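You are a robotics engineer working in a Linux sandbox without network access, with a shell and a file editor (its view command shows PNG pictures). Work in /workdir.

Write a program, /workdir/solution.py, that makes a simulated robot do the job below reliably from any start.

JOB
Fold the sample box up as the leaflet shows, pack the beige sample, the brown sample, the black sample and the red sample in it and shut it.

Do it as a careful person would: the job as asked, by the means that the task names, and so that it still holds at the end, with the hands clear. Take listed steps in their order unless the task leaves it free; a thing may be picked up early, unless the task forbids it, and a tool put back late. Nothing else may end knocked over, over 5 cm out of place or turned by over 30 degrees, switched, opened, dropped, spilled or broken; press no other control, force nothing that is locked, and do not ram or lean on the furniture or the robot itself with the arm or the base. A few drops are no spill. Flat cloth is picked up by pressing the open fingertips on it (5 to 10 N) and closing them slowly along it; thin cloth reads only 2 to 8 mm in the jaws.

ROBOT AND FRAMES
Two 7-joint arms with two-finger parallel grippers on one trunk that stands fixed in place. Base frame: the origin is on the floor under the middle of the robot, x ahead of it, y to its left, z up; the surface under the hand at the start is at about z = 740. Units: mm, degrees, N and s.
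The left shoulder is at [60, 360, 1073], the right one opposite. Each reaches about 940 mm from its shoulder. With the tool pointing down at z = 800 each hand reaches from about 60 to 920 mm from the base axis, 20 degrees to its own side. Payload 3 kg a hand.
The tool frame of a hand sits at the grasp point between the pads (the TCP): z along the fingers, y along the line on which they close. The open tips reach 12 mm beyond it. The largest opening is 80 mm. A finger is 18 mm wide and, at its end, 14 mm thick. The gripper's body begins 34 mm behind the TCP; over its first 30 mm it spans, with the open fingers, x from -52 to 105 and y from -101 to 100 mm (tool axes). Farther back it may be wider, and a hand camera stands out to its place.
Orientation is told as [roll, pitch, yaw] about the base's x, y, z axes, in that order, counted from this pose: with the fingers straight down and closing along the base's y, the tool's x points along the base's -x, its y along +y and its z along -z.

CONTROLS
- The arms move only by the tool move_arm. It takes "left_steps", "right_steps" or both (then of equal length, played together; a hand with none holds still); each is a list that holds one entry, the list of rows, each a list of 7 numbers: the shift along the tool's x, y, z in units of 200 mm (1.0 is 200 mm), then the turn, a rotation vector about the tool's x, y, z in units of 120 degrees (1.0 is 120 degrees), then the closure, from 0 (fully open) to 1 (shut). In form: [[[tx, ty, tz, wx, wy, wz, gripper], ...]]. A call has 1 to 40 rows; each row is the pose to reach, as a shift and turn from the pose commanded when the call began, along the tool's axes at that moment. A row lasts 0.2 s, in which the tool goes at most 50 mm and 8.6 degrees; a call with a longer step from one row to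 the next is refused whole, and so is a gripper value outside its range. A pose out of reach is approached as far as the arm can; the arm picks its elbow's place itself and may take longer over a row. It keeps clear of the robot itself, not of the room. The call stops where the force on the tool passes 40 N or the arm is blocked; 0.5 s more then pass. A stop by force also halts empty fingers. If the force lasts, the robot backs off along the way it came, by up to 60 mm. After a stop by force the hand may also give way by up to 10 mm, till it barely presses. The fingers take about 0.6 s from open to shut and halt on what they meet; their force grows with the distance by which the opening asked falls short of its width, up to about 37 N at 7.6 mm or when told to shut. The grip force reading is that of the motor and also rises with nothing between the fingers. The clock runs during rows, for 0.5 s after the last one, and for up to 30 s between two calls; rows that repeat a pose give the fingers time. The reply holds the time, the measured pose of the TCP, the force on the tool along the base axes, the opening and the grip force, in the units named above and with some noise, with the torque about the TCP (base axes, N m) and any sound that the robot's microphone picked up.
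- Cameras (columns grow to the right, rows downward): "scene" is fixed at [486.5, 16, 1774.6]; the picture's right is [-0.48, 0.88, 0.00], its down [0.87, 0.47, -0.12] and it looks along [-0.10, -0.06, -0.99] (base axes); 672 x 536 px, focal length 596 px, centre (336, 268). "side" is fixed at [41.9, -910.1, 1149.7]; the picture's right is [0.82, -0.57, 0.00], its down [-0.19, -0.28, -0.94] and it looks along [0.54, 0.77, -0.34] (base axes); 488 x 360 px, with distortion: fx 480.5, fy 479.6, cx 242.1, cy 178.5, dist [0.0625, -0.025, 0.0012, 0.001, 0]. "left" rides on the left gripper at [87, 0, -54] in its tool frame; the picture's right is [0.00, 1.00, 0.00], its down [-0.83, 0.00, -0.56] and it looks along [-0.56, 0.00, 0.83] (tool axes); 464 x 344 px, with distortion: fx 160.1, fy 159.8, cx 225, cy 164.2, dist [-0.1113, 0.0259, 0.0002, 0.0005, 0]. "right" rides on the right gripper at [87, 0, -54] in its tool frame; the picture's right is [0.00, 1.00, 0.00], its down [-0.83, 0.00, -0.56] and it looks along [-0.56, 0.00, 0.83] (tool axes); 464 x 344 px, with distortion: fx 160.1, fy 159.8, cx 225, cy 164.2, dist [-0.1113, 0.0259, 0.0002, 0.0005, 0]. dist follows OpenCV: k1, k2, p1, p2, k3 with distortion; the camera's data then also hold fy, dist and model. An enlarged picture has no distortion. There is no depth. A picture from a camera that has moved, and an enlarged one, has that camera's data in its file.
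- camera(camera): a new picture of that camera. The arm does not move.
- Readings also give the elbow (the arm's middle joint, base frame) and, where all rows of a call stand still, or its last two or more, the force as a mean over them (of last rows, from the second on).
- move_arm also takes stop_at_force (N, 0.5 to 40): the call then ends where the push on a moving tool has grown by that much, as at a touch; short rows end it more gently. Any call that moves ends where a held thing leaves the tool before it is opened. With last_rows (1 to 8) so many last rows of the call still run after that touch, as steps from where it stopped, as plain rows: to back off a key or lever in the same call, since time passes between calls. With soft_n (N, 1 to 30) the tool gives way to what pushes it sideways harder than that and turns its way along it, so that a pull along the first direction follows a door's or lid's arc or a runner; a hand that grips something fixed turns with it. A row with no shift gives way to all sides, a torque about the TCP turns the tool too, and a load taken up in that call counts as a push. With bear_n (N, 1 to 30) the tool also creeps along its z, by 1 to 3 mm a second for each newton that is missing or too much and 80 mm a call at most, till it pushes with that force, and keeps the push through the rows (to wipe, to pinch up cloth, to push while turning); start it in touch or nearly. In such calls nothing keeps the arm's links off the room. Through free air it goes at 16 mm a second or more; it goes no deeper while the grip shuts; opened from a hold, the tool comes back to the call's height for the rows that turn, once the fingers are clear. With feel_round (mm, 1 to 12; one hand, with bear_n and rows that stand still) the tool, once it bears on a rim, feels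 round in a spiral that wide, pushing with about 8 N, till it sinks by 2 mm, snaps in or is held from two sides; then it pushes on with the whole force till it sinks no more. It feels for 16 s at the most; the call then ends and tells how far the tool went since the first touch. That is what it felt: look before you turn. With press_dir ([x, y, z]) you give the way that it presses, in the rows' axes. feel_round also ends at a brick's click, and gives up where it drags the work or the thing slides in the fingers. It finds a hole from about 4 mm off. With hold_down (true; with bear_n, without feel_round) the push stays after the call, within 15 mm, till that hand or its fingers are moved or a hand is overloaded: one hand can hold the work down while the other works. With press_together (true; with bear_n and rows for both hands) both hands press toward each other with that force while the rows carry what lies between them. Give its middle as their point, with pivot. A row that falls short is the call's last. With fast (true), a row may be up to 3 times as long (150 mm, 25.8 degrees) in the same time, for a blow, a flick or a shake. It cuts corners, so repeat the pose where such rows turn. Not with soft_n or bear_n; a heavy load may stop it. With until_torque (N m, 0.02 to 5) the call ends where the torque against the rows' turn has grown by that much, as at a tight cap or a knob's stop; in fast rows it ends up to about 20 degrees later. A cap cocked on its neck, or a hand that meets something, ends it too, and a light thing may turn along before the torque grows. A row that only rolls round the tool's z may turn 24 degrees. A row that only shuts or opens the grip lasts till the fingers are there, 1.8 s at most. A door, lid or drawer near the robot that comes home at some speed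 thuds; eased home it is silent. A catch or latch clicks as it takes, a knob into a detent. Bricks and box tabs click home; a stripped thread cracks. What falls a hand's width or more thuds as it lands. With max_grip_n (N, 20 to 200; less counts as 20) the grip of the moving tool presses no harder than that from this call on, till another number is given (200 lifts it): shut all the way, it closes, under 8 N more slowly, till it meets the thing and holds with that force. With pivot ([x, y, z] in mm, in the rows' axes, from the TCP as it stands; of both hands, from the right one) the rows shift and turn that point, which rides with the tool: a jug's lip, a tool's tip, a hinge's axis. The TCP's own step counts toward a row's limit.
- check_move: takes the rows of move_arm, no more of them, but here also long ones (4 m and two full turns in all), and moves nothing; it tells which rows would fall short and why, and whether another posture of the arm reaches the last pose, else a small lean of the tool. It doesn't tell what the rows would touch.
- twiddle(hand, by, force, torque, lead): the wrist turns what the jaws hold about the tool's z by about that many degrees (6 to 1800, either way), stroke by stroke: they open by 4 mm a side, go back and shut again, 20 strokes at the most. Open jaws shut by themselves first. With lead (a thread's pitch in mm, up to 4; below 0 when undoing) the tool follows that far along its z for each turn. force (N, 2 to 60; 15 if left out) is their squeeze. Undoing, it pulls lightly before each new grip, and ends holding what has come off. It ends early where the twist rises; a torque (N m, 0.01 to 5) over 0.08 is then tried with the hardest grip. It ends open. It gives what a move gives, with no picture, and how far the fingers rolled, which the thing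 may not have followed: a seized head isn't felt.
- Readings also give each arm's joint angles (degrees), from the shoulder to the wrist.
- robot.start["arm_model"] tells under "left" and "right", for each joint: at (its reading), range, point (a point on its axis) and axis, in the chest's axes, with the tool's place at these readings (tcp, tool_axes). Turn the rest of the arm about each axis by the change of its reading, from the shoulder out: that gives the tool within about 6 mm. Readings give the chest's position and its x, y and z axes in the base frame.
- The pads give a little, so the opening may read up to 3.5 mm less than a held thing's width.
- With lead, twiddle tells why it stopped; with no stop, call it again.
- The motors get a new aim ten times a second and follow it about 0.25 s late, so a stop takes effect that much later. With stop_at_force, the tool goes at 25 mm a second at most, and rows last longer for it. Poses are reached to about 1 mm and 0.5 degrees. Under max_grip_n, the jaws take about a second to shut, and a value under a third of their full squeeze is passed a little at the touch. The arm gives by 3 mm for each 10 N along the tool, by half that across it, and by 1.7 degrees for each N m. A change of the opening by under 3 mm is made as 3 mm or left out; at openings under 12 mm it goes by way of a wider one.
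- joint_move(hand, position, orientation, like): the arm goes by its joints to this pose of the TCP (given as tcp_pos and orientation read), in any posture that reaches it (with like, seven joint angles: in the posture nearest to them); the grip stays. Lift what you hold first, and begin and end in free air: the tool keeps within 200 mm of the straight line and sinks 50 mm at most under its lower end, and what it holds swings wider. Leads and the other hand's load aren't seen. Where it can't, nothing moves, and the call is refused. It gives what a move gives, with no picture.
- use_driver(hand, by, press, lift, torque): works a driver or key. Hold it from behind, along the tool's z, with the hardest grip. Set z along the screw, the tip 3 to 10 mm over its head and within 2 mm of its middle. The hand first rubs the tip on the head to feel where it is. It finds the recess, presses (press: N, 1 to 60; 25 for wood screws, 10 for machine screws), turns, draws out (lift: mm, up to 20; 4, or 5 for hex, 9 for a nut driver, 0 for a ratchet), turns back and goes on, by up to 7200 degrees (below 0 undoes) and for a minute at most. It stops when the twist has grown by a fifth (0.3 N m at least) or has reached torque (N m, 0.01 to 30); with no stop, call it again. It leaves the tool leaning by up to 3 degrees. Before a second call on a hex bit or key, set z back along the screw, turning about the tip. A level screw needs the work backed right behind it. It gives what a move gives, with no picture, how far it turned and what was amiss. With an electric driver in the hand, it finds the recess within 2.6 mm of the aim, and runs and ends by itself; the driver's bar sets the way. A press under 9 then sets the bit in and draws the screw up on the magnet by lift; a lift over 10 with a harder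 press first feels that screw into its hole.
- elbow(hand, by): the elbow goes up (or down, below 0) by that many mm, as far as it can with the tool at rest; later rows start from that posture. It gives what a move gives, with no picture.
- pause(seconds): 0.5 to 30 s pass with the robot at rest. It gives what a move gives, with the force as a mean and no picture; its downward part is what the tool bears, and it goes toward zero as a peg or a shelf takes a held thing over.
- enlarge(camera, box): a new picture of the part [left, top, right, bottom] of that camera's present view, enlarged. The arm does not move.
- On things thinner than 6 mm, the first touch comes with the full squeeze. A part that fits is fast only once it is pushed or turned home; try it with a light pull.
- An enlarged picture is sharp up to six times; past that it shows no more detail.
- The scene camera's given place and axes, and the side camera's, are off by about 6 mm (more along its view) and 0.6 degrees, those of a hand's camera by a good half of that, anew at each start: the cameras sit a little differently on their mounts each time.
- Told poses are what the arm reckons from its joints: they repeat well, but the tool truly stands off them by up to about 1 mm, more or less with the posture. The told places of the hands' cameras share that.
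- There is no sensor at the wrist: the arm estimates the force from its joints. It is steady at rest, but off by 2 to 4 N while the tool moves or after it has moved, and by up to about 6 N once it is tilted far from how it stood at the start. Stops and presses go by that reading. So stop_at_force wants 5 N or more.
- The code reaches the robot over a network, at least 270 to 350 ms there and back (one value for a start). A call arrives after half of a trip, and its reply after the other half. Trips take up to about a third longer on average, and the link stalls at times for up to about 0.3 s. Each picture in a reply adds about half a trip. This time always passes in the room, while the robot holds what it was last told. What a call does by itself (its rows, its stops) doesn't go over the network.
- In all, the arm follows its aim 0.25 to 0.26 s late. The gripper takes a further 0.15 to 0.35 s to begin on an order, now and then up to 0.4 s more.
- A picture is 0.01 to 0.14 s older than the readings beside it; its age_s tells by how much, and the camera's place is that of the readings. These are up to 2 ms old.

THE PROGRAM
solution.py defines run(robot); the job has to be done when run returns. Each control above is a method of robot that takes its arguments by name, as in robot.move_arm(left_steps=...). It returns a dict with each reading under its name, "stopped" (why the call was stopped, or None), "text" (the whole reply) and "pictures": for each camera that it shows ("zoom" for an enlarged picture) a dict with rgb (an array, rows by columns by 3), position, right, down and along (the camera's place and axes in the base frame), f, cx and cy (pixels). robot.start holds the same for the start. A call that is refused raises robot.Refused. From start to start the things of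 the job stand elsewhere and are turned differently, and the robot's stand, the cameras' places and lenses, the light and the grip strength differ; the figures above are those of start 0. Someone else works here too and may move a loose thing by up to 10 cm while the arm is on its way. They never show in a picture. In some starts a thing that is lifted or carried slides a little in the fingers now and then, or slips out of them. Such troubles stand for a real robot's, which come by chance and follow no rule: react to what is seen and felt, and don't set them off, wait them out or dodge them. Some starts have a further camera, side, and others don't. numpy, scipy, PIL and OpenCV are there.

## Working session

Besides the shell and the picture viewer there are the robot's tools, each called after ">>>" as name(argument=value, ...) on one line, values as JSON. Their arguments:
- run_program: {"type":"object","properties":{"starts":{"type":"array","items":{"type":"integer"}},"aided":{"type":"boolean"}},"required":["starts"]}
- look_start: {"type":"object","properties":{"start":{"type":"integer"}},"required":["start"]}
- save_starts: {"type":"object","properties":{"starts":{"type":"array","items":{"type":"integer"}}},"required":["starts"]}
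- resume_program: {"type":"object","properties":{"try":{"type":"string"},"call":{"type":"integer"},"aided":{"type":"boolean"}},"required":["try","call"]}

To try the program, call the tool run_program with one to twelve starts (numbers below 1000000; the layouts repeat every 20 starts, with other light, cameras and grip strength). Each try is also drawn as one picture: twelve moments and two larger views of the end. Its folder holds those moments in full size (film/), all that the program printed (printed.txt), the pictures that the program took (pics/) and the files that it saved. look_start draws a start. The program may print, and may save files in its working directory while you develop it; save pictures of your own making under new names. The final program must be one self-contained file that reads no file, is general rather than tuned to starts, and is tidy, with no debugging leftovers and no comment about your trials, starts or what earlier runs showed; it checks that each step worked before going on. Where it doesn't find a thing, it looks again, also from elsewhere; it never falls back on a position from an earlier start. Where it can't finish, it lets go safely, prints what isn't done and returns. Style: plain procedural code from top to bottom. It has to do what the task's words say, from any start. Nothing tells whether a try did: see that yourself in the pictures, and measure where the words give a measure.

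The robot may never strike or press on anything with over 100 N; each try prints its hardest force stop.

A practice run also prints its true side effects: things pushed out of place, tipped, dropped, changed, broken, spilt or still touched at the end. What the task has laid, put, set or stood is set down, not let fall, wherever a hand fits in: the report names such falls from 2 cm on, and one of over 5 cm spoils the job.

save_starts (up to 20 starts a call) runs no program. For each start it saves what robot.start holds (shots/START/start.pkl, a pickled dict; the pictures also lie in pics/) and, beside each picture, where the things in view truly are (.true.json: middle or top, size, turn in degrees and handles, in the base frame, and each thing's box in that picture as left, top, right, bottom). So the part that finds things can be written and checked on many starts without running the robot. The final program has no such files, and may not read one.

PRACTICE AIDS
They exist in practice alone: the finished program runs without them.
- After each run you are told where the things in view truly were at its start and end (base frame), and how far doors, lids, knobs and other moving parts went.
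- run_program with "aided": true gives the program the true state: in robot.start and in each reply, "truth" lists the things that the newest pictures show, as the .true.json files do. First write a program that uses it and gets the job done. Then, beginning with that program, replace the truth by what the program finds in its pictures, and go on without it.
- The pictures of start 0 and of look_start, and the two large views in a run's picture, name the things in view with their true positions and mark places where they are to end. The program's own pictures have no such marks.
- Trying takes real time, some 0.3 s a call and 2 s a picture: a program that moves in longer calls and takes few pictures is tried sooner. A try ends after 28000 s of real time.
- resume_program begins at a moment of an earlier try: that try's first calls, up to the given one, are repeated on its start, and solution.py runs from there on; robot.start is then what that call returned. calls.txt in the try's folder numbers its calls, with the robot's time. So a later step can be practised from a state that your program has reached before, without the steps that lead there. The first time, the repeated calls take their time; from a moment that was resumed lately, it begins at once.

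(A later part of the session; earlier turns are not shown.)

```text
truly, parts that move: sample box left side turns from 90 (shut) to 0 (open) degrees: 0 at the start, 0 to 151.8 on the way, 89.6 at the end; sample box left front ear turns from 90 (shut) to 0 (open) degrees: -0 at the start, -48.4 to 154.5 on the way, 89.6 at the end; sample box front wall turns from 90 (shut) to 0 (open) degrees: -0 at the start, -0 to 90.7 on the way, 89.4 at the end; sample box wall top turns from 90 (shut) to 0 (open) degrees: -0 at the start, -0.5 to 98.2 on the way, 81.7 at the end; sample box left back ear turns from 90 (shut) to 0 (open) degrees: 0 at the start, -48.4 to 158.5 on the way, 89.4 at the end; sample box inner wall turns from 90 (shut) to 0 (open) degrees: 0 at the start, 0 to 109.1 on the way, 97.3 at the end; sample box back wall turns from 90 (shut) to 0 (open) degrees: -0 at the start, -0 to 90.6 on the way, 87.4 at the end; sample box right side turns from 90 (shut) to 0 (open) degrees: 0 at the start, 0 to 154.8 on the way, 89.8 at the end
The box is folded, packed and shut.

start 151: the program ran to its end; ended at 852 s after 407 calls; force stops 1, the hardest at 42 N; side effects: none; picture: runs/065_start151/film.png
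truly, at the start (base frame, mm): sample box middle [454.0, -85.0, 741.0], turned -178.0 degrees; sample middle [551.0, 307.0, 749.0], turned 173.0 degrees; sample box inside top [454.0, -87.0, 743.0], turned -178.0 degrees; sample middle [514.0, 168.0, 749.0], turned -95.0 degrees; sample middle [594.0, 212.0, 749.0], turned -107.0 degrees; sample middle [687.0, 142.0, 749.0], turned -83.0 degrees; sample box back wall middle [457.0, -190.0, 741.0], turned to -0.0 degrees (shut 90.0, open 0.0); sample box left back ear middle [567.0, -186.0, 741.0], turned to 0.0 degrees (shut 90.0, open 0.0); sample box left side middle [564.0, -82.0, 741.0], turned to 0.0 degrees (shut 90.0, open 0.0); sample box lid middle [460.0, -290.0, 741.0], turned to 0.0 degrees (shut 90.0, open 0.0); sample box left lid wing middle [560.0, -290.0, 741.0], turned to 0.0 degrees (shut 90.0, open 0.0); sample box right back ear middle [347.0, -193.0, 741.0], turned to 0.0 degrees (shut 90.0, open 0.0); sample box right side middle [343.0, -88.0, 741.0], turned to 0.0 degrees (shut 90.0, open 0.0); sample box front wall middle [450.0, 20.0, 741.0], turned to -0.0 degrees (shut 90.0, open 0.0); sample box inner wall middle [449.0, 73.0, 741.0], turned to 0.0 degrees (shut 90.0, open 0.0); sample box left front ear middle [560.0, 26.0, 741.0], turned to -0.0 degrees (shut 90.0, open 0.0)
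truly, at the end (base frame, mm): sample box middle [451.0, -13.0, 741.0], turned 180.0 degrees; sample middle [398.0, -4.0, 752.0], turned -92.0 degrees; sample box inside top [451.0, -15.0, 743.0], turned 180.0 degrees; sample middle [451.0, -5.0, 752.0], turned -90.0 degrees; sample middle [504.0, -6.0, 752.0], turned -89.0 degrees; sample middle [451.0, -65.0, 752.0], turned 180.0 degrees; sample box wall top middle [451.0, 65.0, 789.0], turned to 82.7 degrees (shut 90.0, open 0.0); sample box front wall middle [451.0, 69.0, 765.0], turned to 89.4 degrees (shut 90.0, open 0.0); sample box left front ear middle [509.0, 65.0, 765.0], turned to 89.6 degrees (shut 90.0, open 0.0); sample box inner wall middle [451.0, 61.0, 766.0], turned to 96.4 degrees (shut 90.0, open 0.0); sample box lid flap middle [451.0, 57.0, 770.0], turned to 87.0 degrees (shut 90.0, open 0.0); sample box right front ear middle [394.0, 65.0, 765.0], turned to 89.6 degrees (shut 90.0, open 0.0); sample box lid middle [451.0, -20.0, 789.0], turned to 92.6 degrees (shut 90.0, open 0.0); sample box back wall middle [451.0, -96.0, 765.0], turned to 87.3 degrees (shut 90.0, open 0.0); sample box left back ear middle [511.0, -92.0, 765.0], turned to 89.4 degrees (shut 90.0, open 0.0); sample box left lid wing middle [533.0, -17.0, 771.0], turned to 91.8 degrees (shut 90.0, open 0.0)
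truly, parts that move: sample box back wall turns from 90 (shut) to 0 (open) degrees: -0 at the start, -0 to 90.6 on the way, 87.3 at the end; sample box left back ear turns from 90 (shut) to 0 (open) degrees: 0 at the start, -49.1 to 155.6 on the way, 89.4 at the end; sample box left side turns from 90 (shut) to 0 (open) degrees: 0 at the start, 0 to 152 on the way, 89.6 at the end; sample box lid turns from 90 (shut) to 0 (open) degrees: 0 at the start, -0.7 to 92.9 on the way, 92.6 at the end; sample box left lid wing turns from 90 (shut) to 0 (open) degrees: 0 at the start, 0 to 155.8 on the way, 91.8 at the end; sample box right back ear turns from 90 (shut) to 0 (open) degrees: 0 at the start, -54.2 to 159 on the way, 89.4 at the end; sample box right side turns from 90 (shut) to 0 (open) degrees: 0 at the start, 0 to 153.4 on the way, 89.7 at the end; sample box front wall turns from 90 (shut) to 0 (open) degrees: -0 at the start, -0 to 90.6 on the way, 89.4 at the end
The box is folded, packed and shut.

start 152: the program ran to its end; ended at 937 s after 458 calls; force stops 3, the hardest at 40 N; side effects: none; picture: runs/065_start152/film.png
truly, at the start (base frame, mm): sample box middle [432.0, -136.0, 741.0], turned -142.0 degrees; sample middle [347.0, 308.0, 749.0], turned 61.0 degrees; sample box inside top [434.0, -137.0, 743.0], turned -142.0 degrees; sample middle [435.0, 181.0, 749.0], turned -97.0 degrees; sample middle [547.0, 171.0, 749.0], turned -8.0 degrees; sample middle [347.0, 150.0, 749.0], turned 15.0 degrees; sample box left back ear middle [584.0, -149.0, 741.0], turned to 0.0 degrees (shut 90.0, open 0.0); sample box left lid wing middle [640.0, -237.0, 741.0], turned to 0.0 degrees (shut 90.0, open 0.0); leaflet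 middle [855.0, -78.0, 873.0], turned -76.0 degrees; sample box left side middle [519.0, -67.0, 741.0], turned to 0.0 degrees (shut 90.0, open 0.0); sample box back wall middle [498.0, -218.0, 741.0], turned to -0.0 degrees (shut 90.0, open 0.0); sample box lid middle [560.0, -297.0, 741.0], turned to 0.0 degrees (shut 90.0, open 0.0); sample box left front ear middle [452.0, 17.0, 741.0], turned to -0.0 degrees (shut 90.0, open 0.0); sample box lid flap middle [620.0, -371.0, 741.0], turned to 0.0 degrees (shut 90.0, open 0.0); sample box right back ear middle [412.0, -286.0, 741.0], turned to 0.0 degrees (shut 90.0, open 0.0); sample box front wall middle [367.0, -54.0, 741.0], turned to -0.0 degrees (shut 90.0, open 0.0)
truly, at the end (base frame, mm): sample box middle [507.0, -16.0, 741.0], turned -177.0 degrees; sample middle [454.0, -11.0, 752.0], turned 91.0 degrees; sample box inside top [507.0, -18.0, 743.0], turned -177.0 degrees; sample middle [507.0, -7.0, 752.0], turned -86.0 degrees; sample middle [560.0, -4.0, 752.0], turned 94.0 degrees; sample middle [510.0, -69.0, 752.0], turned 3.0 degrees; sample box wall top middle [502.0, 62.0, 789.0], turned to 85.5 degrees (shut 90.0, open 0.0); sample box front wall middle [502.0, 65.0, 765.0], turned to 89.4 degrees (shut 90.0, open 0.0); sample box left front ear middle [560.0, 65.0, 765.0], turned to 89.6 degrees (shut 90.0, open 0.0); sample box inner wall middle [503.0, 58.0, 766.0], turned to 93.6 degrees (shut 90.0, open 0.0); sample box lid flap middle [503.0, 54.0, 768.0], turned to 86.4 degrees (shut 90.0, open 0.0); sample box right front ear middle [445.0, 59.0, 765.0], turned to 89.6 degrees (shut 90.0, open 0.0); sample box back wall middle [511.0, -99.0, 765.0], turned to 87.3 degrees (shut 90.0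, open 0.0); sample box lid middle [507.0, -23.0, 788.0], turned to 93.2 degrees (shut 90.0, open 0.0); sample box right back ear middle [451.0, -98.0, 765.0], turned to 89.4 degrees (shut 90.0, open 0.0); sample box left back ear middle [571.0, -91.0, 765.0], turned to 89.4 degrees (shut 90.0, open 0.0)
truly, parts that move: sample box left back ear turns from 90 (shut) to 0 (open) degrees: 0 at the start, -46.7 to 157.9 on the way, 89.4 at the end; sample box left lid wing turns from 90 (shut) to 0 (open) degrees: 0 at the start, 0 to 154.1 on the way, 90.8 at the end; sample box left side turns from 90 (shut) to 0 (open) degrees: 0 at the start, 0 to 151.4 on the way, 89.5 at the end; sample box back wall turns from 90 (shut) to 0 (open) degrees: -0 at the start, -0 to 90.6 on the way, 87.3 at the end; sample box lid turns from 90 (shut) to 0 (open) degrees: 0 at the start, -0.8 to 93.3 on the way, 93.2 at the end; sample box left front ear turns from 90 (shut) to 0 (open) degrees: -0 at the start, -46.8 to 153.8 on the way, 89.6 at the end; sample box lid flap turns from 90 (shut) to 0 (open) degrees: 0 at the start, 0 to 134 on the way, 86.4 at the end; sample box right back ear turns from 90 (shut) to 0 (open) degrees: 0 at the start, -49.5 to 153.9 on the way, 89.4 at the end
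move the red sample aside: the sample slipped out of the fingers
The box is folded, packed and shut.

start 153: the program ran to its end; ended at 934 s after 452 calls; force stops 2, the hardest at 40 N; side effects: none; picture: runs/065_start153/film.png
truly, at the start (base frame, mm): sample box middle [532.0, -254.0, 741.0], turned -177.0 degrees; sample middle [401.0, 0.0, 749.0], turned 82.0 degrees; sample box inside top [532.0, -255.0, 743.0], turned -177.0 degrees; sample middle [296.0, -169.0, 749.0], turned -83.0 degrees; sample middle [512.0, 185.0, 749.0], turned 21.0 degrees; sample middle [522.0, 97.0, 749.0], turned 40.0 degrees; sample box right back ear middle [427.0, -363.0, 741.0], turned to 0.0 degrees (shut 90.0, open 0.0); sample box back wall middle [536.0, -359.0, 741.0], turned to -0.0 degrees (shut 90.0, open 0.0); sample box right side middle [421.0, -259.0, 741.0], turned to 0.0 degrees (shut 90.0, open 0.0); sample box right lid wing middle [441.0, -466.0, 741.0], turned to 0.0 degrees (shut 90.0, open 0.0); sample box lid middle [541.0, -459.0, 741.0], turned to 0.0 degrees (shut 90.0, open 0.0); sample box left back ear middle [646.0, -353.0, 741.0], turned to 0.0 degrees (shut 90.0, open 0.0); sample box left lid wing middle [641.0, -457.0, 741.0], turned to 0.0 degrees (shut 90.0, open 0.0); sample box left side middle [642.0, -249.0, 741.0], turned to 0.0 degrees (shut 90.0, open 0.0); sample box lid flap middle [545.0, -554.0, 741.0], turned to 0.0 degrees (shut 90.0, open 0.0); sample box front wall middle [527.0, -148.0, 741.0], turned to -0.0 degrees (shut 90.0, open 0.0)
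truly, at the end (base frame, mm): sample box middle [430.0, -21.0, 741.0], turned -179.0 degrees; sample middle [379.0, -13.0, 752.0], turned 92.0 degrees; sample box inside top [431.0, -23.0, 743.0], turned -179.0 degrees; sample middle [431.0, -12.0, 752.0], turned -90.0 degrees; sample middle [484.0, -12.0, 752.0], turned 91.0 degrees; sample middle [432.0, -73.0, 752.0], turned 1.0 degrees; sample box wall top middle [429.0, 57.0, 789.0], turned to 81.5 degrees (shut 90.0, open 0.0); sample box left front ear middle [487.0, 58.0, 765.0], turned to 89.6 degrees (shut 90.0, open 0.0); sample box front wall middle [429.0, 61.0, 765.0], turned to 89.5 degrees (shut 90.0, open 0.0); sample box inner wall middle [429.0, 54.0, 766.0], turned to 97.6 degrees (shut 90.0, open 0.0); sample box lid flap middle [429.0, 49.0, 772.0], turned to 87.5 degrees (shut 90.0, open 0.0); sample box right front ear middle [372.0, 56.0, 765.0], turned to 89.6 degrees (shut 90.0, open 0.0); sample box back wall middle [432.0, -104.0, 765.0], turned to 87.2 degrees (shut 90.0, open 0.0); leaflet middle [794.0, -260.0, 873.0], turned -77.0 degrees; sample box left back ear middle [492.0, -99.0, 765.0], turned to 89.4 degrees (shut 90.0, open 0.0); sample box lid middle [431.0, -28.0, 790.0], turned to 91.9 degrees (shut 90.0, open 0.0)
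truly, parts that move: sample box right back ear turns from 90 (shut) to 0 (open) degrees: 0 at the start, -53.2 to 159.2 on the way, 89.4 at the end; sample box back wall turns from 90 (shut) to 0 (open) degrees: -0 at the start, -0 to 90.6 on the way, 87.2 at the end; sample box right side turns from 90 (shut) to 0 (open) degrees: 0 at the start, 0 to 153.1 on the way, 89.8 at the end; sample box right lid wing turns from 90 (shut) to 0 (open) degrees: 0 at the start, 0 to 156.3 on the way, 92.1 at the end; sample box lid turns from 90 (shut) to 0 (open) degrees: 0 at the start, -0.7 to 92.7 on the way, 91.9 at the end; sample box left back ear turns from 90 (shut) to 0 (open) degrees: 0 at the start, -38.6 to 155.9 on the way, 89.4 at the end; sample box left lid wing turns from 90 (shut) to 0 (open) degrees: 0 at the start, 0 to 154 on the way, 90.7 at the end; sample box left side turns from 90 (shut) to 0 (open) degrees: 0 at the start, 0 to 149.3 on the way, 89.5 at the end
pack the beige sample: the sample slipped out of the fingers
pack the red sample: the sample slipped out of the fingers
The box is folded, packed and shut.

start 155: the program ran to its end; ended at 920 s after 430 calls; force stops 2, the hardest at 40 N; side effects: none; picture: runs/065_start155/film.png
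truly, at the start (base frame, mm): sample box middle [568.0, -189.0, 741.0], turned 154.0 degrees; sample middle [656.0, 59.0, 749.0], turned 128.0 degrees; sample box inside top [567.0, -191.0, 743.0], turned 154.0 degrees; sample middle [576.0, 125.0, 749.0], turned 91.0 degrees; sample middle [699.0, 187.0, 749.0], turned -36.0 degrees; sample middle [754.0, 88.0, 749.0], turned -10.0 degrees; sample box left side middle [667.0, -237.0, 741.0], turned to 0.0 degrees (shut 90.0, open 0.0); sample box left back ear middle [621.0, -331.0, 741.0], turned to 0.0 degrees (shut 90.0, open 0.0); sample box left front ear middle [713.0, -140.0, 741.0], turned to -0.0 degrees (shut 90.0, open 0.0); sample box back wall middle [522.0, -284.0, 741.0], turned to -0.0 degrees (shut 90.0, open 0.0); sample box front wall middle [613.0, -94.0, 741.0], turned to -0.0 degrees (shut 90.0, open 0.0); sample box wall top middle [625.0, -70.0, 741.0], turned to -0.0 degrees (shut 90.0, open 0.0); sample box inner wall middle [637.0, -46.0, 741.0], turned to -0.0 degrees (shut 90.0, open 0.0); sample box right side middle [468.0, -141.0, 741.0], turned to 0.0 degrees (shut 90.0, open 0.0); sample box right back ear middle [423.0, -236.0, 741.0], turned to 0.0 degrees (shut 90.0, open 0.0); sample box left lid wing middle [567.0, -420.0, 741.0], turned to 0.0 degrees (shut 90.0, open 0.0)
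truly, at the end (base frame, mm): sample box middle [597.0, -17.0, 741.0], turned 178.0 degrees; sample middle [546.0, -7.0, 752.0], turned 88.0 degrees; sample box inside top [597.0, -19.0, 743.0], turned 178.0 degrees; sample middle [597.0, -9.0, 752.0], turned 88.0 degrees; sample middle [650.0, -11.0, 752.0], turned 87.0 degrees; sample middle [596.0, -71.0, 752.0], turned -1.0 degrees; sample box wall top middle [600.0, 61.0, 789.0], turned to 86.6 degrees (shut 90.0, open 0.0); sample box right front ear middle [542.0, 63.0, 765.0], turned to 89.6 degrees (shut 90.0, open 0.0); sample box front wall middle [600.0, 64.0, 765.0], turned to 89.4 degrees (shut 90.0, open 0.0); sample box lid flap middle [599.0, 53.0, 772.0], turned to 87.7 degrees (shut 90.0, open 0.0); sample box inner wall middle [599.0, 57.0, 766.0], turned to 92.5 degrees (shut 90.0, open 0.0); sample box left front ear middle [657.0, 59.0, 765.0], turned to 89.6 degrees (shut 90.0, open 0.0); sample box back wall middle [594.0, -100.0, 765.0], turned to 87.2 degrees (shut 90.0, open 0.0); sample box lid middle [596.0, -25.0, 790.0], turned to 91.7 degrees (shut 90.0, open 0.0); sample box right back ear middle [534.0, -94.0, 765.0], turned to 89.4 degrees (shut 90.0, open 0.0); sample box right lid wing middle [515.0, -18.0, 772.0], turned to 91.6 degrees (shut 90.0, open 0.0)
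truly, parts that move: sample box left side turns from 90 (shut) to 0 (open) degrees: 0 at the start, 0 to 147.7 on the way, 89.4 at the end; sample box left back ear turns from 90 (shut) to 0 (open) degrees: 0 at the start, -31.9 to 156.2 on the way, 89.4 at the end; sample box left front ear turns from 90 (shut) to 0 (open) degrees: -0 at the start, -32 to 157.5 on the way, 89.6 at the end; sample box back wall turns from 90 (shut) to 0 (open) degrees: -0 at the start, -0 to 90.6 on the way, 87.2 at the end; sample box front wall turns from 90 (shut) to 0 (open) degrees: -0 at the start, -0 to 90.8 on the way, 89.4 at the end; sample box wall top turns from 90 (shut) to 0 (open) degrees: -0 at the start, -0.4 to 98.2 on the way, 86.6 at the end; sample box inner wall turns from 90 (shut) to 0 (open) degrees: -0 at the start, -0 to 109.7 on the way, 92.5 at the end; sample box right side turns from 90 (shut) to 0 (open) degrees: 0 at the start, 0 to 151.1 on the way, 89.6 at the end
The box is folded, packed and shut.

start 156: the program ran to its end; ended at 979 s after 463 calls; force stops 6, the hardest at 40 N; side effects: none; picture: runs/065_start156/film.png
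truly, at the start (base frame, mm): sample box middle [447.0, -182.0, 741.0], turned 156.0 degrees; sample middle [580.0, 123.0, 749.0], turned -61.0 degrees; sample box inside top [446.0, -184.0, 743.0], turned 156.0 degrees; sample middle [417.0, 93.0, 749.0], turned 166.0 degrees; sample middle [496.0, 151.0, 749.0], turned 87.0 degrees; sample middle [647.0, -9.0, 749.0], turned -55.0 degrees; sample box left side middle [548.0, -227.0, 741.0], turned to 0.0 degrees (shut 90.0, open 0.0); sample box left front ear middle [591.0, -129.0, 741.0], turned to -0.0 degrees (shut 90.0, open 0.0); sample box left back ear middle [505.0, -323.0, 741.0], turned to 0.0 degrees (shut 90.0, open 0.0); leaflet middle [829.0, -237.0, 873.0], turned -92.0 degrees; sample box front wall middle [490.0, -86.0, 741.0], turned to -0.0 degrees (shut 90.0, open 0.0); sample box wall top middle [501.0, -62.0, 741.0], turned to -0.0 degrees (shut 90.0, open 0.0); sample box back wall middle [404.0, -279.0, 741.0], turned to -0.0 degrees (shut 90.0, open 0.0); sample box inner wall middle [512.0, -38.0, 741.0], turned to 0.0 degrees (shut 90.0, open 0.0); sample box left lid wing middle [454.0, -413.0, 741.0], turned to 0.0 degrees (shut 90.0, open 0.0); sample box right side middle [346.0, -138.0, 741.0], turned to 0.0 degrees (shut 90.0, open 0.0)
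truly, at the end (base frame, mm): sample box middle [492.0, -12.0, 741.0], turned 179.0 degrees; sample middle [440.0, -3.0, 752.0], turned -91.0 degrees; sample box inside top [492.0, -14.0, 743.0], turned 179.0 degrees; sample middle [495.0, -4.0, 752.0], turned -90.0 degrees; sample middle [546.0, -7.0, 752.0], turned 89.0 degrees; sample middle [493.0, -64.0, 752.0], turned -179.0 degrees; sample box wall top middle [493.0, 66.0, 789.0], turned to 87.1 degrees (shut 90.0, open 0.0); sample box front wall middle [493.0, 69.0, 765.0], turned to 89.4 degrees (shut 90.0, open 0.0); sample box inner wall middle [493.0, 62.0, 766.0], turned to 92.0 degrees (shut 90.0, open 0.0); sample box right front ear middle [436.0, 67.0, 765.0], turned to 89.6 degrees (shut 90.0, open 0.0); sample box left front ear middle [551.0, 65.0, 765.0], turned to 89.6 degrees (shut 90.0, open 0.0); sample box lid flap middle [493.0, 58.0, 765.0], turned to 85.6 degrees (shut 90.0, open 0.0); sample box lid middle [492.0, -19.0, 786.0], turned to 94.1 degrees (shut 90.0, open 0.0); sample box back wall middle [491.0, -95.0, 765.0], turned to 87.4 degrees (shut 90.0, open 0.0); sample box left back ear middle [552.0, -92.0, 765.0], turned to 89.4 degrees (shut 90.0, open 0.0); sample box right back ear middle [431.0, -90.0, 765.0], turned to 89.4 degrees (shut 90.0, open 0.0)
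truly, parts that move: sample box left side turns from 90 (shut) to 0 (open) degrees: 0 at the start, 0 to 151.5 on the way, 89.6 at the end; sample box left front ear turns from 90 (shut) to 0 (open) degrees: -0 at the start, -47.2 to 157.4 on the way, 89.6 at the end; sample box left back ear turns from 90 (shut) to 0 (open) degrees: 0 at the start, -47.1 to 158 on the way, 89.4 at the end; sample box front wall turns from 90 (shut) to 0 (open) degrees: -0 at the start, -0 to 90.6 on the way, 89.4 at the end; sample box wall top turns from 90 (shut) to 0 (open) degrees: -0 at the start, -0.5 to 98.1 on the way, 87.1 at the end; sample box back wall turns from 90 (shut) to 0 (open) degrees: -0 at the start, -0 to 90.6 on the way, 87.4 at the end; sample box inner wall turns from 90 (shut) to 0 (open) degrees: 0 at the start, 0 to 108.6 on the way, 92 at the end; sample box left lid wing turns from 90 (shut) to 0 (open) degrees: 0 at the start, 0 to 153.3 on the way, 90.3 at the end
The box is folded, packed and shut.

start 158: the program ran to its end; ended at 904 s after 424 calls; force stops 2, the hardest at 40 N; side effects: none; picture: runs/065_start158/film.png
truly, at the start (base frame, mm): sample box middle [500.0, -124.0, 741.0], turned 166.0 degrees; sample middle [681.0, 218.0, 749.0], turned 77.0 degrees; sample box inside top [500.0, -125.0, 743.0], turned 166.0 degrees; sample middle [537.0, 168.0, 749.0], turned 127.0 degrees; sample middle [688.0, 109.0, 749.0], turned -169.0 degrees; sample middle [444.0, 159.0, 749.0], turned -108.0 degrees; sample box left side middle [607.0, -149.0, 741.0], turned to 0.0 degrees (shut 90.0, open 0.0); sample box left front ear middle [632.0, -45.0, 741.0], turned to -0.0 degrees (shut 90.0, open 0.0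); leaflet middle [892.0, -84.0, 873.0], turned -80.0 degrees; sample box left back ear middle [583.0, -251.0, 741.0], turned to 0.0 degrees (shut 90.0, open 0.0); sample box front wall middle [525.0, -21.0, 741.0], turned to -0.0 degrees (shut 90.0, open 0.0); sample box back wall middle [476.0, -226.0, 741.0], turned to -0.0 degrees (shut 90.0, open 0.0); sample box wall top middle [531.0, 5.0, 741.0], turned to -0.0 degrees (shut 90.0, open 0.0); sample box left lid wing middle [549.0, -350.0, 741.0], turned to 0.0 degrees (shut 90.0, open 0.0); sample box inner wall middle [537.0, 31.0, 741.0], turned to 0.0 degrees (shut 90.0, open 0.0); sample box lid middle [452.0, -323.0, 741.0], turned to -0.0 degrees (shut 90.0, open 0.0)
truly, at the end (base frame, mm): sample box middle [533.0, -16.0, 741.0], turned 179.0 degrees; sample middle [480.0, -6.0, 752.0], turned 89.0 degrees; sample box inside top [533.0, -17.0, 743.0], turned 179.0 degrees; sample middle [533.0, -7.0, 752.0], turned 89.0 degrees; sample middle [587.0, -8.0, 752.0], turned -89.0 degrees; sample middle [533.0, -67.0, 752.0], turned 179.0 degrees; sample box wall top middle [534.0, 63.0, 789.0], turned to 84.2 degrees (shut 90.0, open 0.0); sample box front wall middle [534.0, 66.0, 765.0], turned to 89.4 degrees (shut 90.0, open 0.0); sample box inner wall middle [534.0, 59.0, 766.0], turned to 94.9 degrees (shut 90.0, open 0.0); sample box right front ear middle [477.0, 63.0, 765.0], turned to 89.6 degrees (shut 90.0, open 0.0); sample box left front ear middle [591.0, 62.0, 765.0], turned to 89.6 degrees (shut 90.0, open 0.0); sample box lid flap middle [534.0, 55.0, 766.0], turned to 85.8 degrees (shut 90.0, open 0.0); sample box back wall middle [532.0, -98.0, 765.0], turned to 87.4 degrees (shut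 90.0, open 0.0); sample box lid middle [533.0, -23.0, 787.0], turned to 93.9 degrees (shut 90.0, open 0.0); sample box left back ear middle [592.0, -95.0, 765.0], turned to 89.4 degrees (shut 90.0, open 0.0); sample box right back ear middle [472.0, -93.0, 765.0], turned to 89.4 degrees (shut 90.0, open 0.0)
truly, parts that move: sample box left side turns from 90 (shut) to 0 (open) degrees: 0 at the start, 0 to 151.7 on the way, 89.7 at the end; sample box left front ear turns from 90 (shut) to 0 (open) degrees: -0 at the start, -47.9 to 154.1 on the way, 89.6 at the end; sample box left back ear turns from 90 (shut) to 0 (open) degrees: 0 at the start, -47.8 to 160 on the way, 89.4 at the end; sample box front wall turns from 90 (shut) to 0 (open) degrees: -0 at the start, -0 to 90.6 on the way, 89.4 at the end; sample box back wall turns from 90 (shut) to 0 (open) degrees: -0 at the start, -0 to 90.6 on the way, 87.4 at the end; sample box wall top turns from 90 (shut) to 0 (open) degrees: -0 at the start, -0.5 to 98.2 on the way, 84.2 at the end; sample box left lid wing turns from 90 (shut) to 0 (open) degrees: 0 at the start, 0 to 152.8 on the way, 90 at the end; sample box inner wall turns from 90 (shut) to 0 (open) degrees: 0 at the start, 0 to 108.8 on the way, 94.9 at the end
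The box is folded, packed and shut.
```

```bash
cd /workdir && cat dev/dry.py && cat dev/kin.py | head -80
```

```text
# kinematic dry run of the job with a fake robot
import sys; sys.path.insert(0,'/workdir/dev')
import kin,model,traceback
src=''.join(open(f'/workdir/dev/{n}.py').read() for n in ('p0_head','p1_motion','p2_vision','p2b_things','p3_job'))
exec(compile(src,'main','exec'))
np.set_printoptions(precision=0,suppress=True,linewidth=200)
class Refused(Exception): pass
class Fake:
    Refused=Refused
    def __init__(s):
        s.q={'left':np.array([20.6,-1.5,5.7,133.4,.2,48,26.3]),'right':np.array([5,5.8,1.1,116.7,-.1,57.4,6.2])}; s.w={h:80. for h in HANDS}; s.worst={}; s.start=s.read(); s.t=0; s.held=None
    def read(s):
        r={'stopped':None,'text':'click click'}
        for h in HANDS:
            p,R=model.fk(h,s.q[h]); w=s.w[h]
            if w<1: w=s.thick(h)
            r.update({h+'_tcp_pos':p,h+'_orientation':Rotation.from_matrix(R@FINGERS_DOWN).as_euler('xyz',degrees=True),h+'_gripper_width':w,h+'_ft_force':[0,0,getattr(s,'f',0)]})
        return r
    def thick(s,h):
        n=[f.name for f in traceback.extract_stack()]
        return 9 if 'lock_front_wall' in n and S.aim[h][0][2]<790 else 9 if 'grip_front_wall' in n else 65 if 'pack' in n else 0
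    def note(s,err=0,hs=HANDS):
        st=[f for f in traceback.extract_stack() if f.filename=='main' and f.name not in('move','play','move_both','feel','settle','set_opening','swing','wait','<lambda>','lower','carry','press_down','touch_table')][-1]
        c=model.clearance(s.q['left'],s.q['right'],s.w['left'],s.w['right']); k=(st.name,st.lineno); W=s.worst.setdefault(k,{})
        def keep(n,v,x):
            if n not in W or v<W[n][0]: W[n]=(v,x)
        keep('gap',c[0],c[1]); keep('err',-err,'')
        for h in hs:
            keep('lim',kin.margin(s.q[h][None])[0],(h[0],s.q[h].round())); keep('q6',abs(s.q[h][5]),h[0])
            Sp=model.spheres(h,s.q[h]); Sp=Sp[Sp[:,4]>2]; keep('trunk',(np.hypot(Sp[:,0],np.maximum(np.abs(Sp[:,1])-100,0))-Sp[:,3]-130).min(),h[0])
    def move_arm(s,**kw):
        hs=[h for h in HANDS if h+'_steps' in kw]; base={h:S.aim[h] for h in hs}; s.f=0
        for i in range(len(kw[hs[0]+'_steps'][0])):
            err=0
            for h in hs:
                row=np.array(kw[h+'_steps'][0][i]); p=base[h][0]+base[h][1]@row[:3]*200; R=base[h][1]@turn(row[3:6],120)
                q,e=kin.ik(h,p,R,s.q[h][None],it=8); s.q[h]=q[0]; s.w[h]=80*(1-row[6]); err=max(err,e[0])
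            if i%2==0 or i==len(kw[hs[0]+'_steps'][0])-1: s.note(err,hs)
            s.t+=.2
        s.t+=.9; return s.read()
    def joint_move(s,hand,position,orientation,like):
        R=Rotation.from_euler('xyz',orientation,degrees=True).as_matrix()@FINGERS_DOWN
        Q,e=kin.postures(hand,np.array(position),R,np.arange(-60,91,3.)); Q2,e2=kin.ik(hand,np.array(position),R,np.array([like]),it=60); Q=np.vstack([Q,Q2]); e=np.r_[e,e2]
        d=np.linalg.norm(Q-like,axis=1)+1000*np.maximum(e-1,0); i=d.argmin(); s.q[hand]=Q[i]; s.note(e[i],[hand]); s.t+=2.5; return s.read()
    def pause(s,seconds): s.f=10; s.t+=seconds; return s.read()
def locate(hand): return None
def look(hand): return None
_n=[0]
def still_out(v,name,*a):
    if a: _n[0]+=1; return _n[0]%2==1
    return False
def card_seen(*a): return False
def fit_box(v,f,slant): return SimpleNamespace(frame=f,hits=99,expected=99,share=1,bends={**S.bends,**({'floor':37,'back wall':0} if S.bends['floor'] else {'floor':0,'back wall':36})})
def see_samples(*a): return set(COLOURS)
def look_for_samples(*a): pass
def report(F,tag):
    for k,W in F.worst.items():
        o=[f'{n}={W[n][0]:.0f} {W[n][1]}' for n,lim in (('gap',6),('err',-2),('lim',3),('q6',8)) if W[n][0]<lim]
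        if o: print(tag,k,*o)
def job(x,first=1,last=7,y=None,yaw=0):
    y=np.interp(x,(360,410),(0,WORK_Y)) if y is None else y
    F=Fake(); begin(F); S.box=np.array([x,y,yaw],float); S.work=S.box.copy(); S.to_leaflet=S.to_edge=np.full(MAP.shape[:2],500.)
    S.samples={c:np.array(p,float) for c,p in zip(COLOURS,((480,280,10),(600,290,50),(700,300,100),(550,390,140)))}
    for n,step in STEPS[first:last+1]:
        try: step()
        except (GiveUp,Hitch) as e: print('gave up',e)
    report(F,x); return F
if __name__=='__main__':
    for x in map(int,sys.argv[1:]): print(job(x).t)
import numpy as np
from scipy.spatial.transform import Rotation as Rot
from model import RANGE,DH,M,SG,LINK,handboxes,handpts,boxdist
E7=np.eye(4); E7[:3,:3]=Rot.from_euler('z',135,degrees=True).as_matrix(); E7[2,3]=207
def frames(q):
    f=np.radians(q*SG+[0,0,0,0,0,180,45]); N=len(q)
    T=np.tile(np.eye(4),(N,1,1)); T[:,:3,3]=[60,-360,1073]; out=[]
    for k,(a,d,al) in enumerate(DH):
        ca,sa,c,s=np.cos(np.radians(al)),np.sin(np.radians(al)),np.cos(f[:,k]),np.sin(f[:,k])
        A=np.zeros((N,4,4)); A[:,0,0]=c; A[:,0,1]=-s; A[:,0,3]=a; A[:,1,0]=s*ca; A[:,1,1]=c*ca; A[:,1,2]=-sa; A[:,1,3]=-d*sa
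        A[:,2,0]=s*sa; A[:,2,1]=c*sa; A[:,2,2]=ca; A[:,2,3]=d*ca; A[:,3,3]=1
        T=T@A; out.append(T)
    out.append(T@E7); return np.stack(out,1)
def ik(h,p,R,q,free=np.ones(7),it=30):
    if h=='left': p,R=M@p,M@R@M
    q=np.array(q,float)
    for k in range(it):
        F=frames(q); T=F[:,7]
        e=np.c_[(p-T[:,:3,3])/300,Rot.from_matrix(R@T[:,:3,:3].transpose(0,2,1)).as_rotvec()]
        if np.abs(e).max()<3e-4: break
        z=F[:,:7,:3,2]; J=(np.concatenate([np.cross(z,T[:,None,:3,3]-F[:,:7,:3,3])/300,z],2)*(SG*free)[:,None])
        dq=(J@np.linalg.solve(J.transpose(0,2,1)@J+1e-4*np.eye(6),e[...,None]))[...,0]
        dq*=np.minimum(1,0.25/(np.abs(dq).max(1,keepdims=True)+1e-9)); q=np.clip(q+np.degrees(dq),RANGE[:,0],RANGE[:,1])
    return q,np.linalg.norm(e,axis=1)*300
def postures(h,p,R,q3s):
    pp,RR=(M@p,M@R@M) if h=='left' else (p,R)
    az=np.degrees(np.arctan2(pp[1]+360,pp[0]-60)); yaw=np.degrees(np.arctan2(-RR[1,0],-RR[0,0])); yaw=(yaw+110)%360-110
    q=np.array([[az-0.7*s,35,s,120,-0.7*s,35,az-yaw+0.6*s] for s in q3s],float)
    return ik(h,p,R,q,np.array([1,1,0,1,1,1,1.]),60)
def follow(h,q,poses):
    Q=[];E=[]; a=poses[0]
    for b in poses:
        rv=Rot.from_matrix(a[1].T@b[1]).as_rotvec(); n=max(1,int(np.linalg.norm(b[0]-a[0])/30+np.linalg.norm(rv)/0.2))
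        for t in np.arange(1,n+1)/n:
            ps=(a[0]+(b[0]-a[0])*t,a[1]@Rot.from_rotvec(rv*t).as_matrix(),b[2])
            q,e=ik(h,ps[0],ps[1],q,it=6); Q.append((q,ps)); E.append(e)
        a=b
    return Q,np.max(E,0)
def spheres(h,q):
    F=frames(q); S=np.concatenate([np.concatenate([np.einsum('kj,nij->nki',v[:,:3],F[:,k,:3,:3])+F[:,None,k,:3,3],np.broadcast_to(v[:,3:],(len(q),len(v),1))],2) for k,v in LINK.items() if k>=2],1)
    if h=='left': S[...,1]*=-1
    return S
def tobox(S,pose): return (boxdist(S[...,:3].reshape(-1,3),pose[0],pose[1],handboxes(pose[2])).min(1).reshape(S.shape[:2])-S[...,3]).min(1)
def handgap(a,b): return boxdist(handpts(a[2])@a[1].T+a[0],b[0],b[1],handboxes(b[2])).min()
def pairgap(ha,qa,pa,hb,qb,pb):
    A,B=spheres(ha,qa),spheres(hb,qb)
    D=(np.linalg.norm(A[:,None,:,None,:3]-B[None,:,None,:,:3],axis=4)-A[:,None,:,None,3]-B[None,:,None,:,3]).min((2,3))
    return np.minimum(D,np.minimum(tobox(A,pb)[:,None],tobox(B,pa)[None]))
def margin(q): return np.minimum(q-RANGE[:,0],RANGE[:,1]-q).min(1)
```

View /workdir/runs/065_start145/film.png

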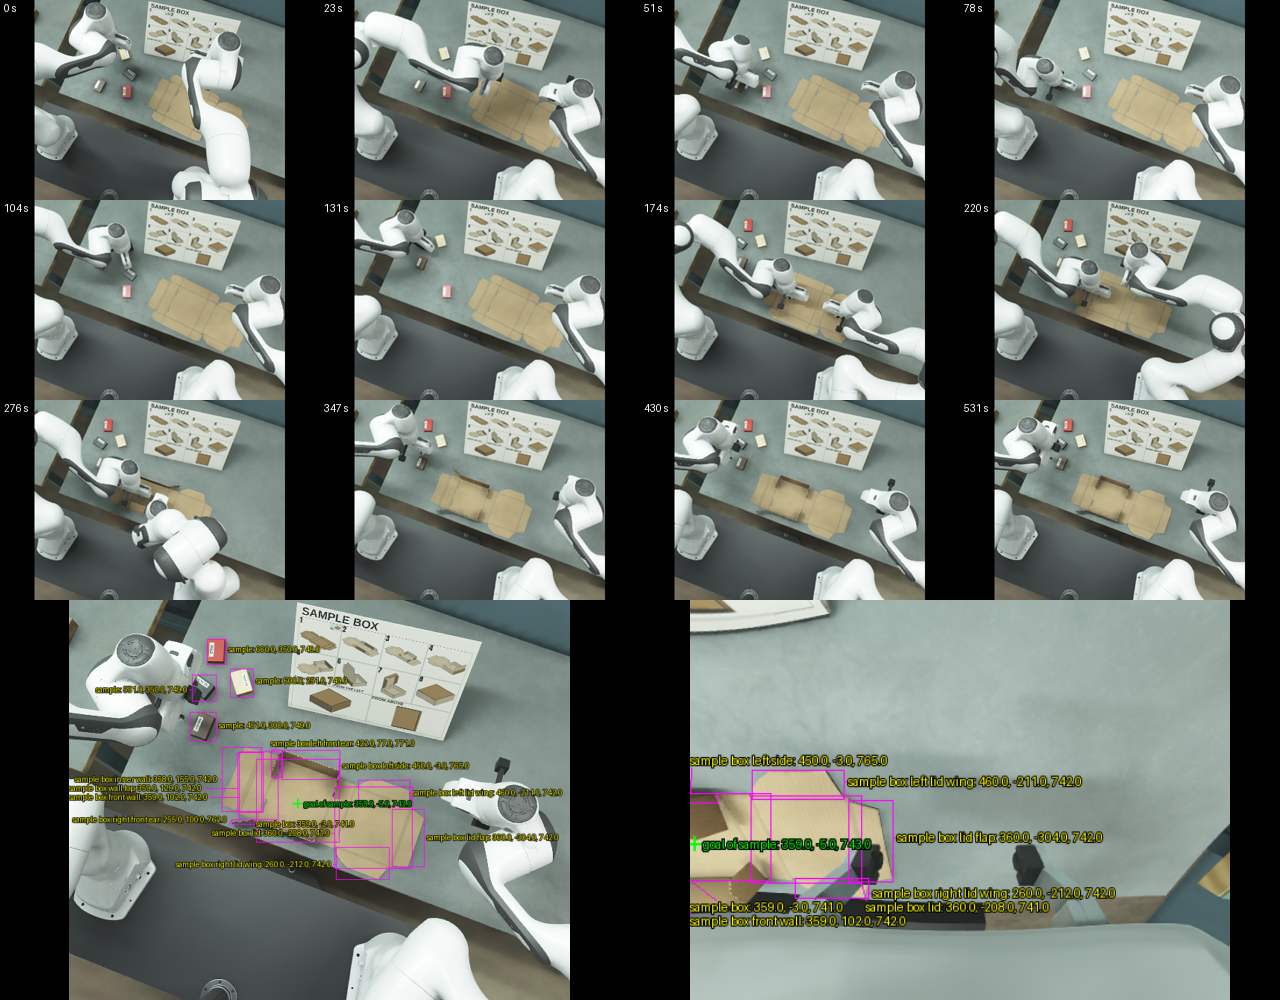

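```bash
cd /workdir && python3 dev/dry.py 350 359 371 2>&1 | grep -v "Lhand-Rhand4" | cut -c1-220; tail -75 runs/065_start145/calls.txt | tr '\n' ';'; grep -n "RANGE" dev/model.py | head -3
```

```text
659.4000000000053
658.6000000000054
657.5000000000053
181 357.2 s move_arm;182 358.8 s move_arm;183 361.0 s joint_move;184 361.3 s camera;185 363.0 s joint_move;186 365.0 s move_arm;187 366.5 s move_arm;188 370.5 s move_arm;189 373.9 s move_arm;190 376.3 s move_arm;191 377.7 s joint_move;192 378.2 s camera;193 378.7 s camera;194 385.6 s joint_move;195 387.2 s move_arm;196 388.5 s move_arm;197 390.1 s move_arm;198 392.5 s move_arm;199 393.7 s move_arm;200 397.5 s move_arm;201 399.9 s joint_move;202 400.2 s camera;203 402.5 s move_arm;204 404.3 s move_arm;205 405.9 s move_arm;206 407.6 s move_arm;207 413.9 s joint_move;208 414.2 s camera;209 420.4 s joint_move;210 421.7 s move_arm;211 423.4 s move_arm;212 425.9 s move_arm;213 427.2 s move_arm;214 430.2 s move_arm;215 433.4 s joint_move;216 433.7 s camera;217 435.9 s move_arm;218 437.7 s move_arm;219 439.3 s move_arm;220 440.9 s move_arm;221 447.4 s joint_move;222 447.8 s camera;223 453.8 s joint_move;224 455.2 s move_arm;225 456.8 s move_arm;226 460.0 s move_arm;227 461.2 s move_arm;228 465.0 s move_arm;229 468.2 s joint_move;230 468.5 s camera;231 470.7 s move_arm;232 472.5 s move_arm;233 474.1 s move_arm;234 480.3 s joint_move;235 480.6 s camera;236 487.0 s joint_move;237 488.4 s move_arm;238 489.9 s move_arm;239 492.4 s move_arm;240 493.6 s move_arm;241 496.6 s move_arm;242 499.2 s joint_move;243 499.5 s camera;244 501.7 s move_arm;245 503.5 s move_arm;246 505.1 s move_arm;247 506.8 s move_arm;248 513.4 s joint_move;249 513.7 s camera;250 520.7 s joint_move;251 522.1 s move_arm;252 523.6 s move_arm;253 526.1 s move_arm;254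 527.4 s move_arm;255 530.4 s move_arm;4:RANGE=np.array([[-164,164],[-99,99],[-164,164],[6,174],[-164,164],[-33,179],[-209,119.]])
33:        q=np.clip(q+np.degrees(dq),RANGE[:,0],RANGE[:,1])
```

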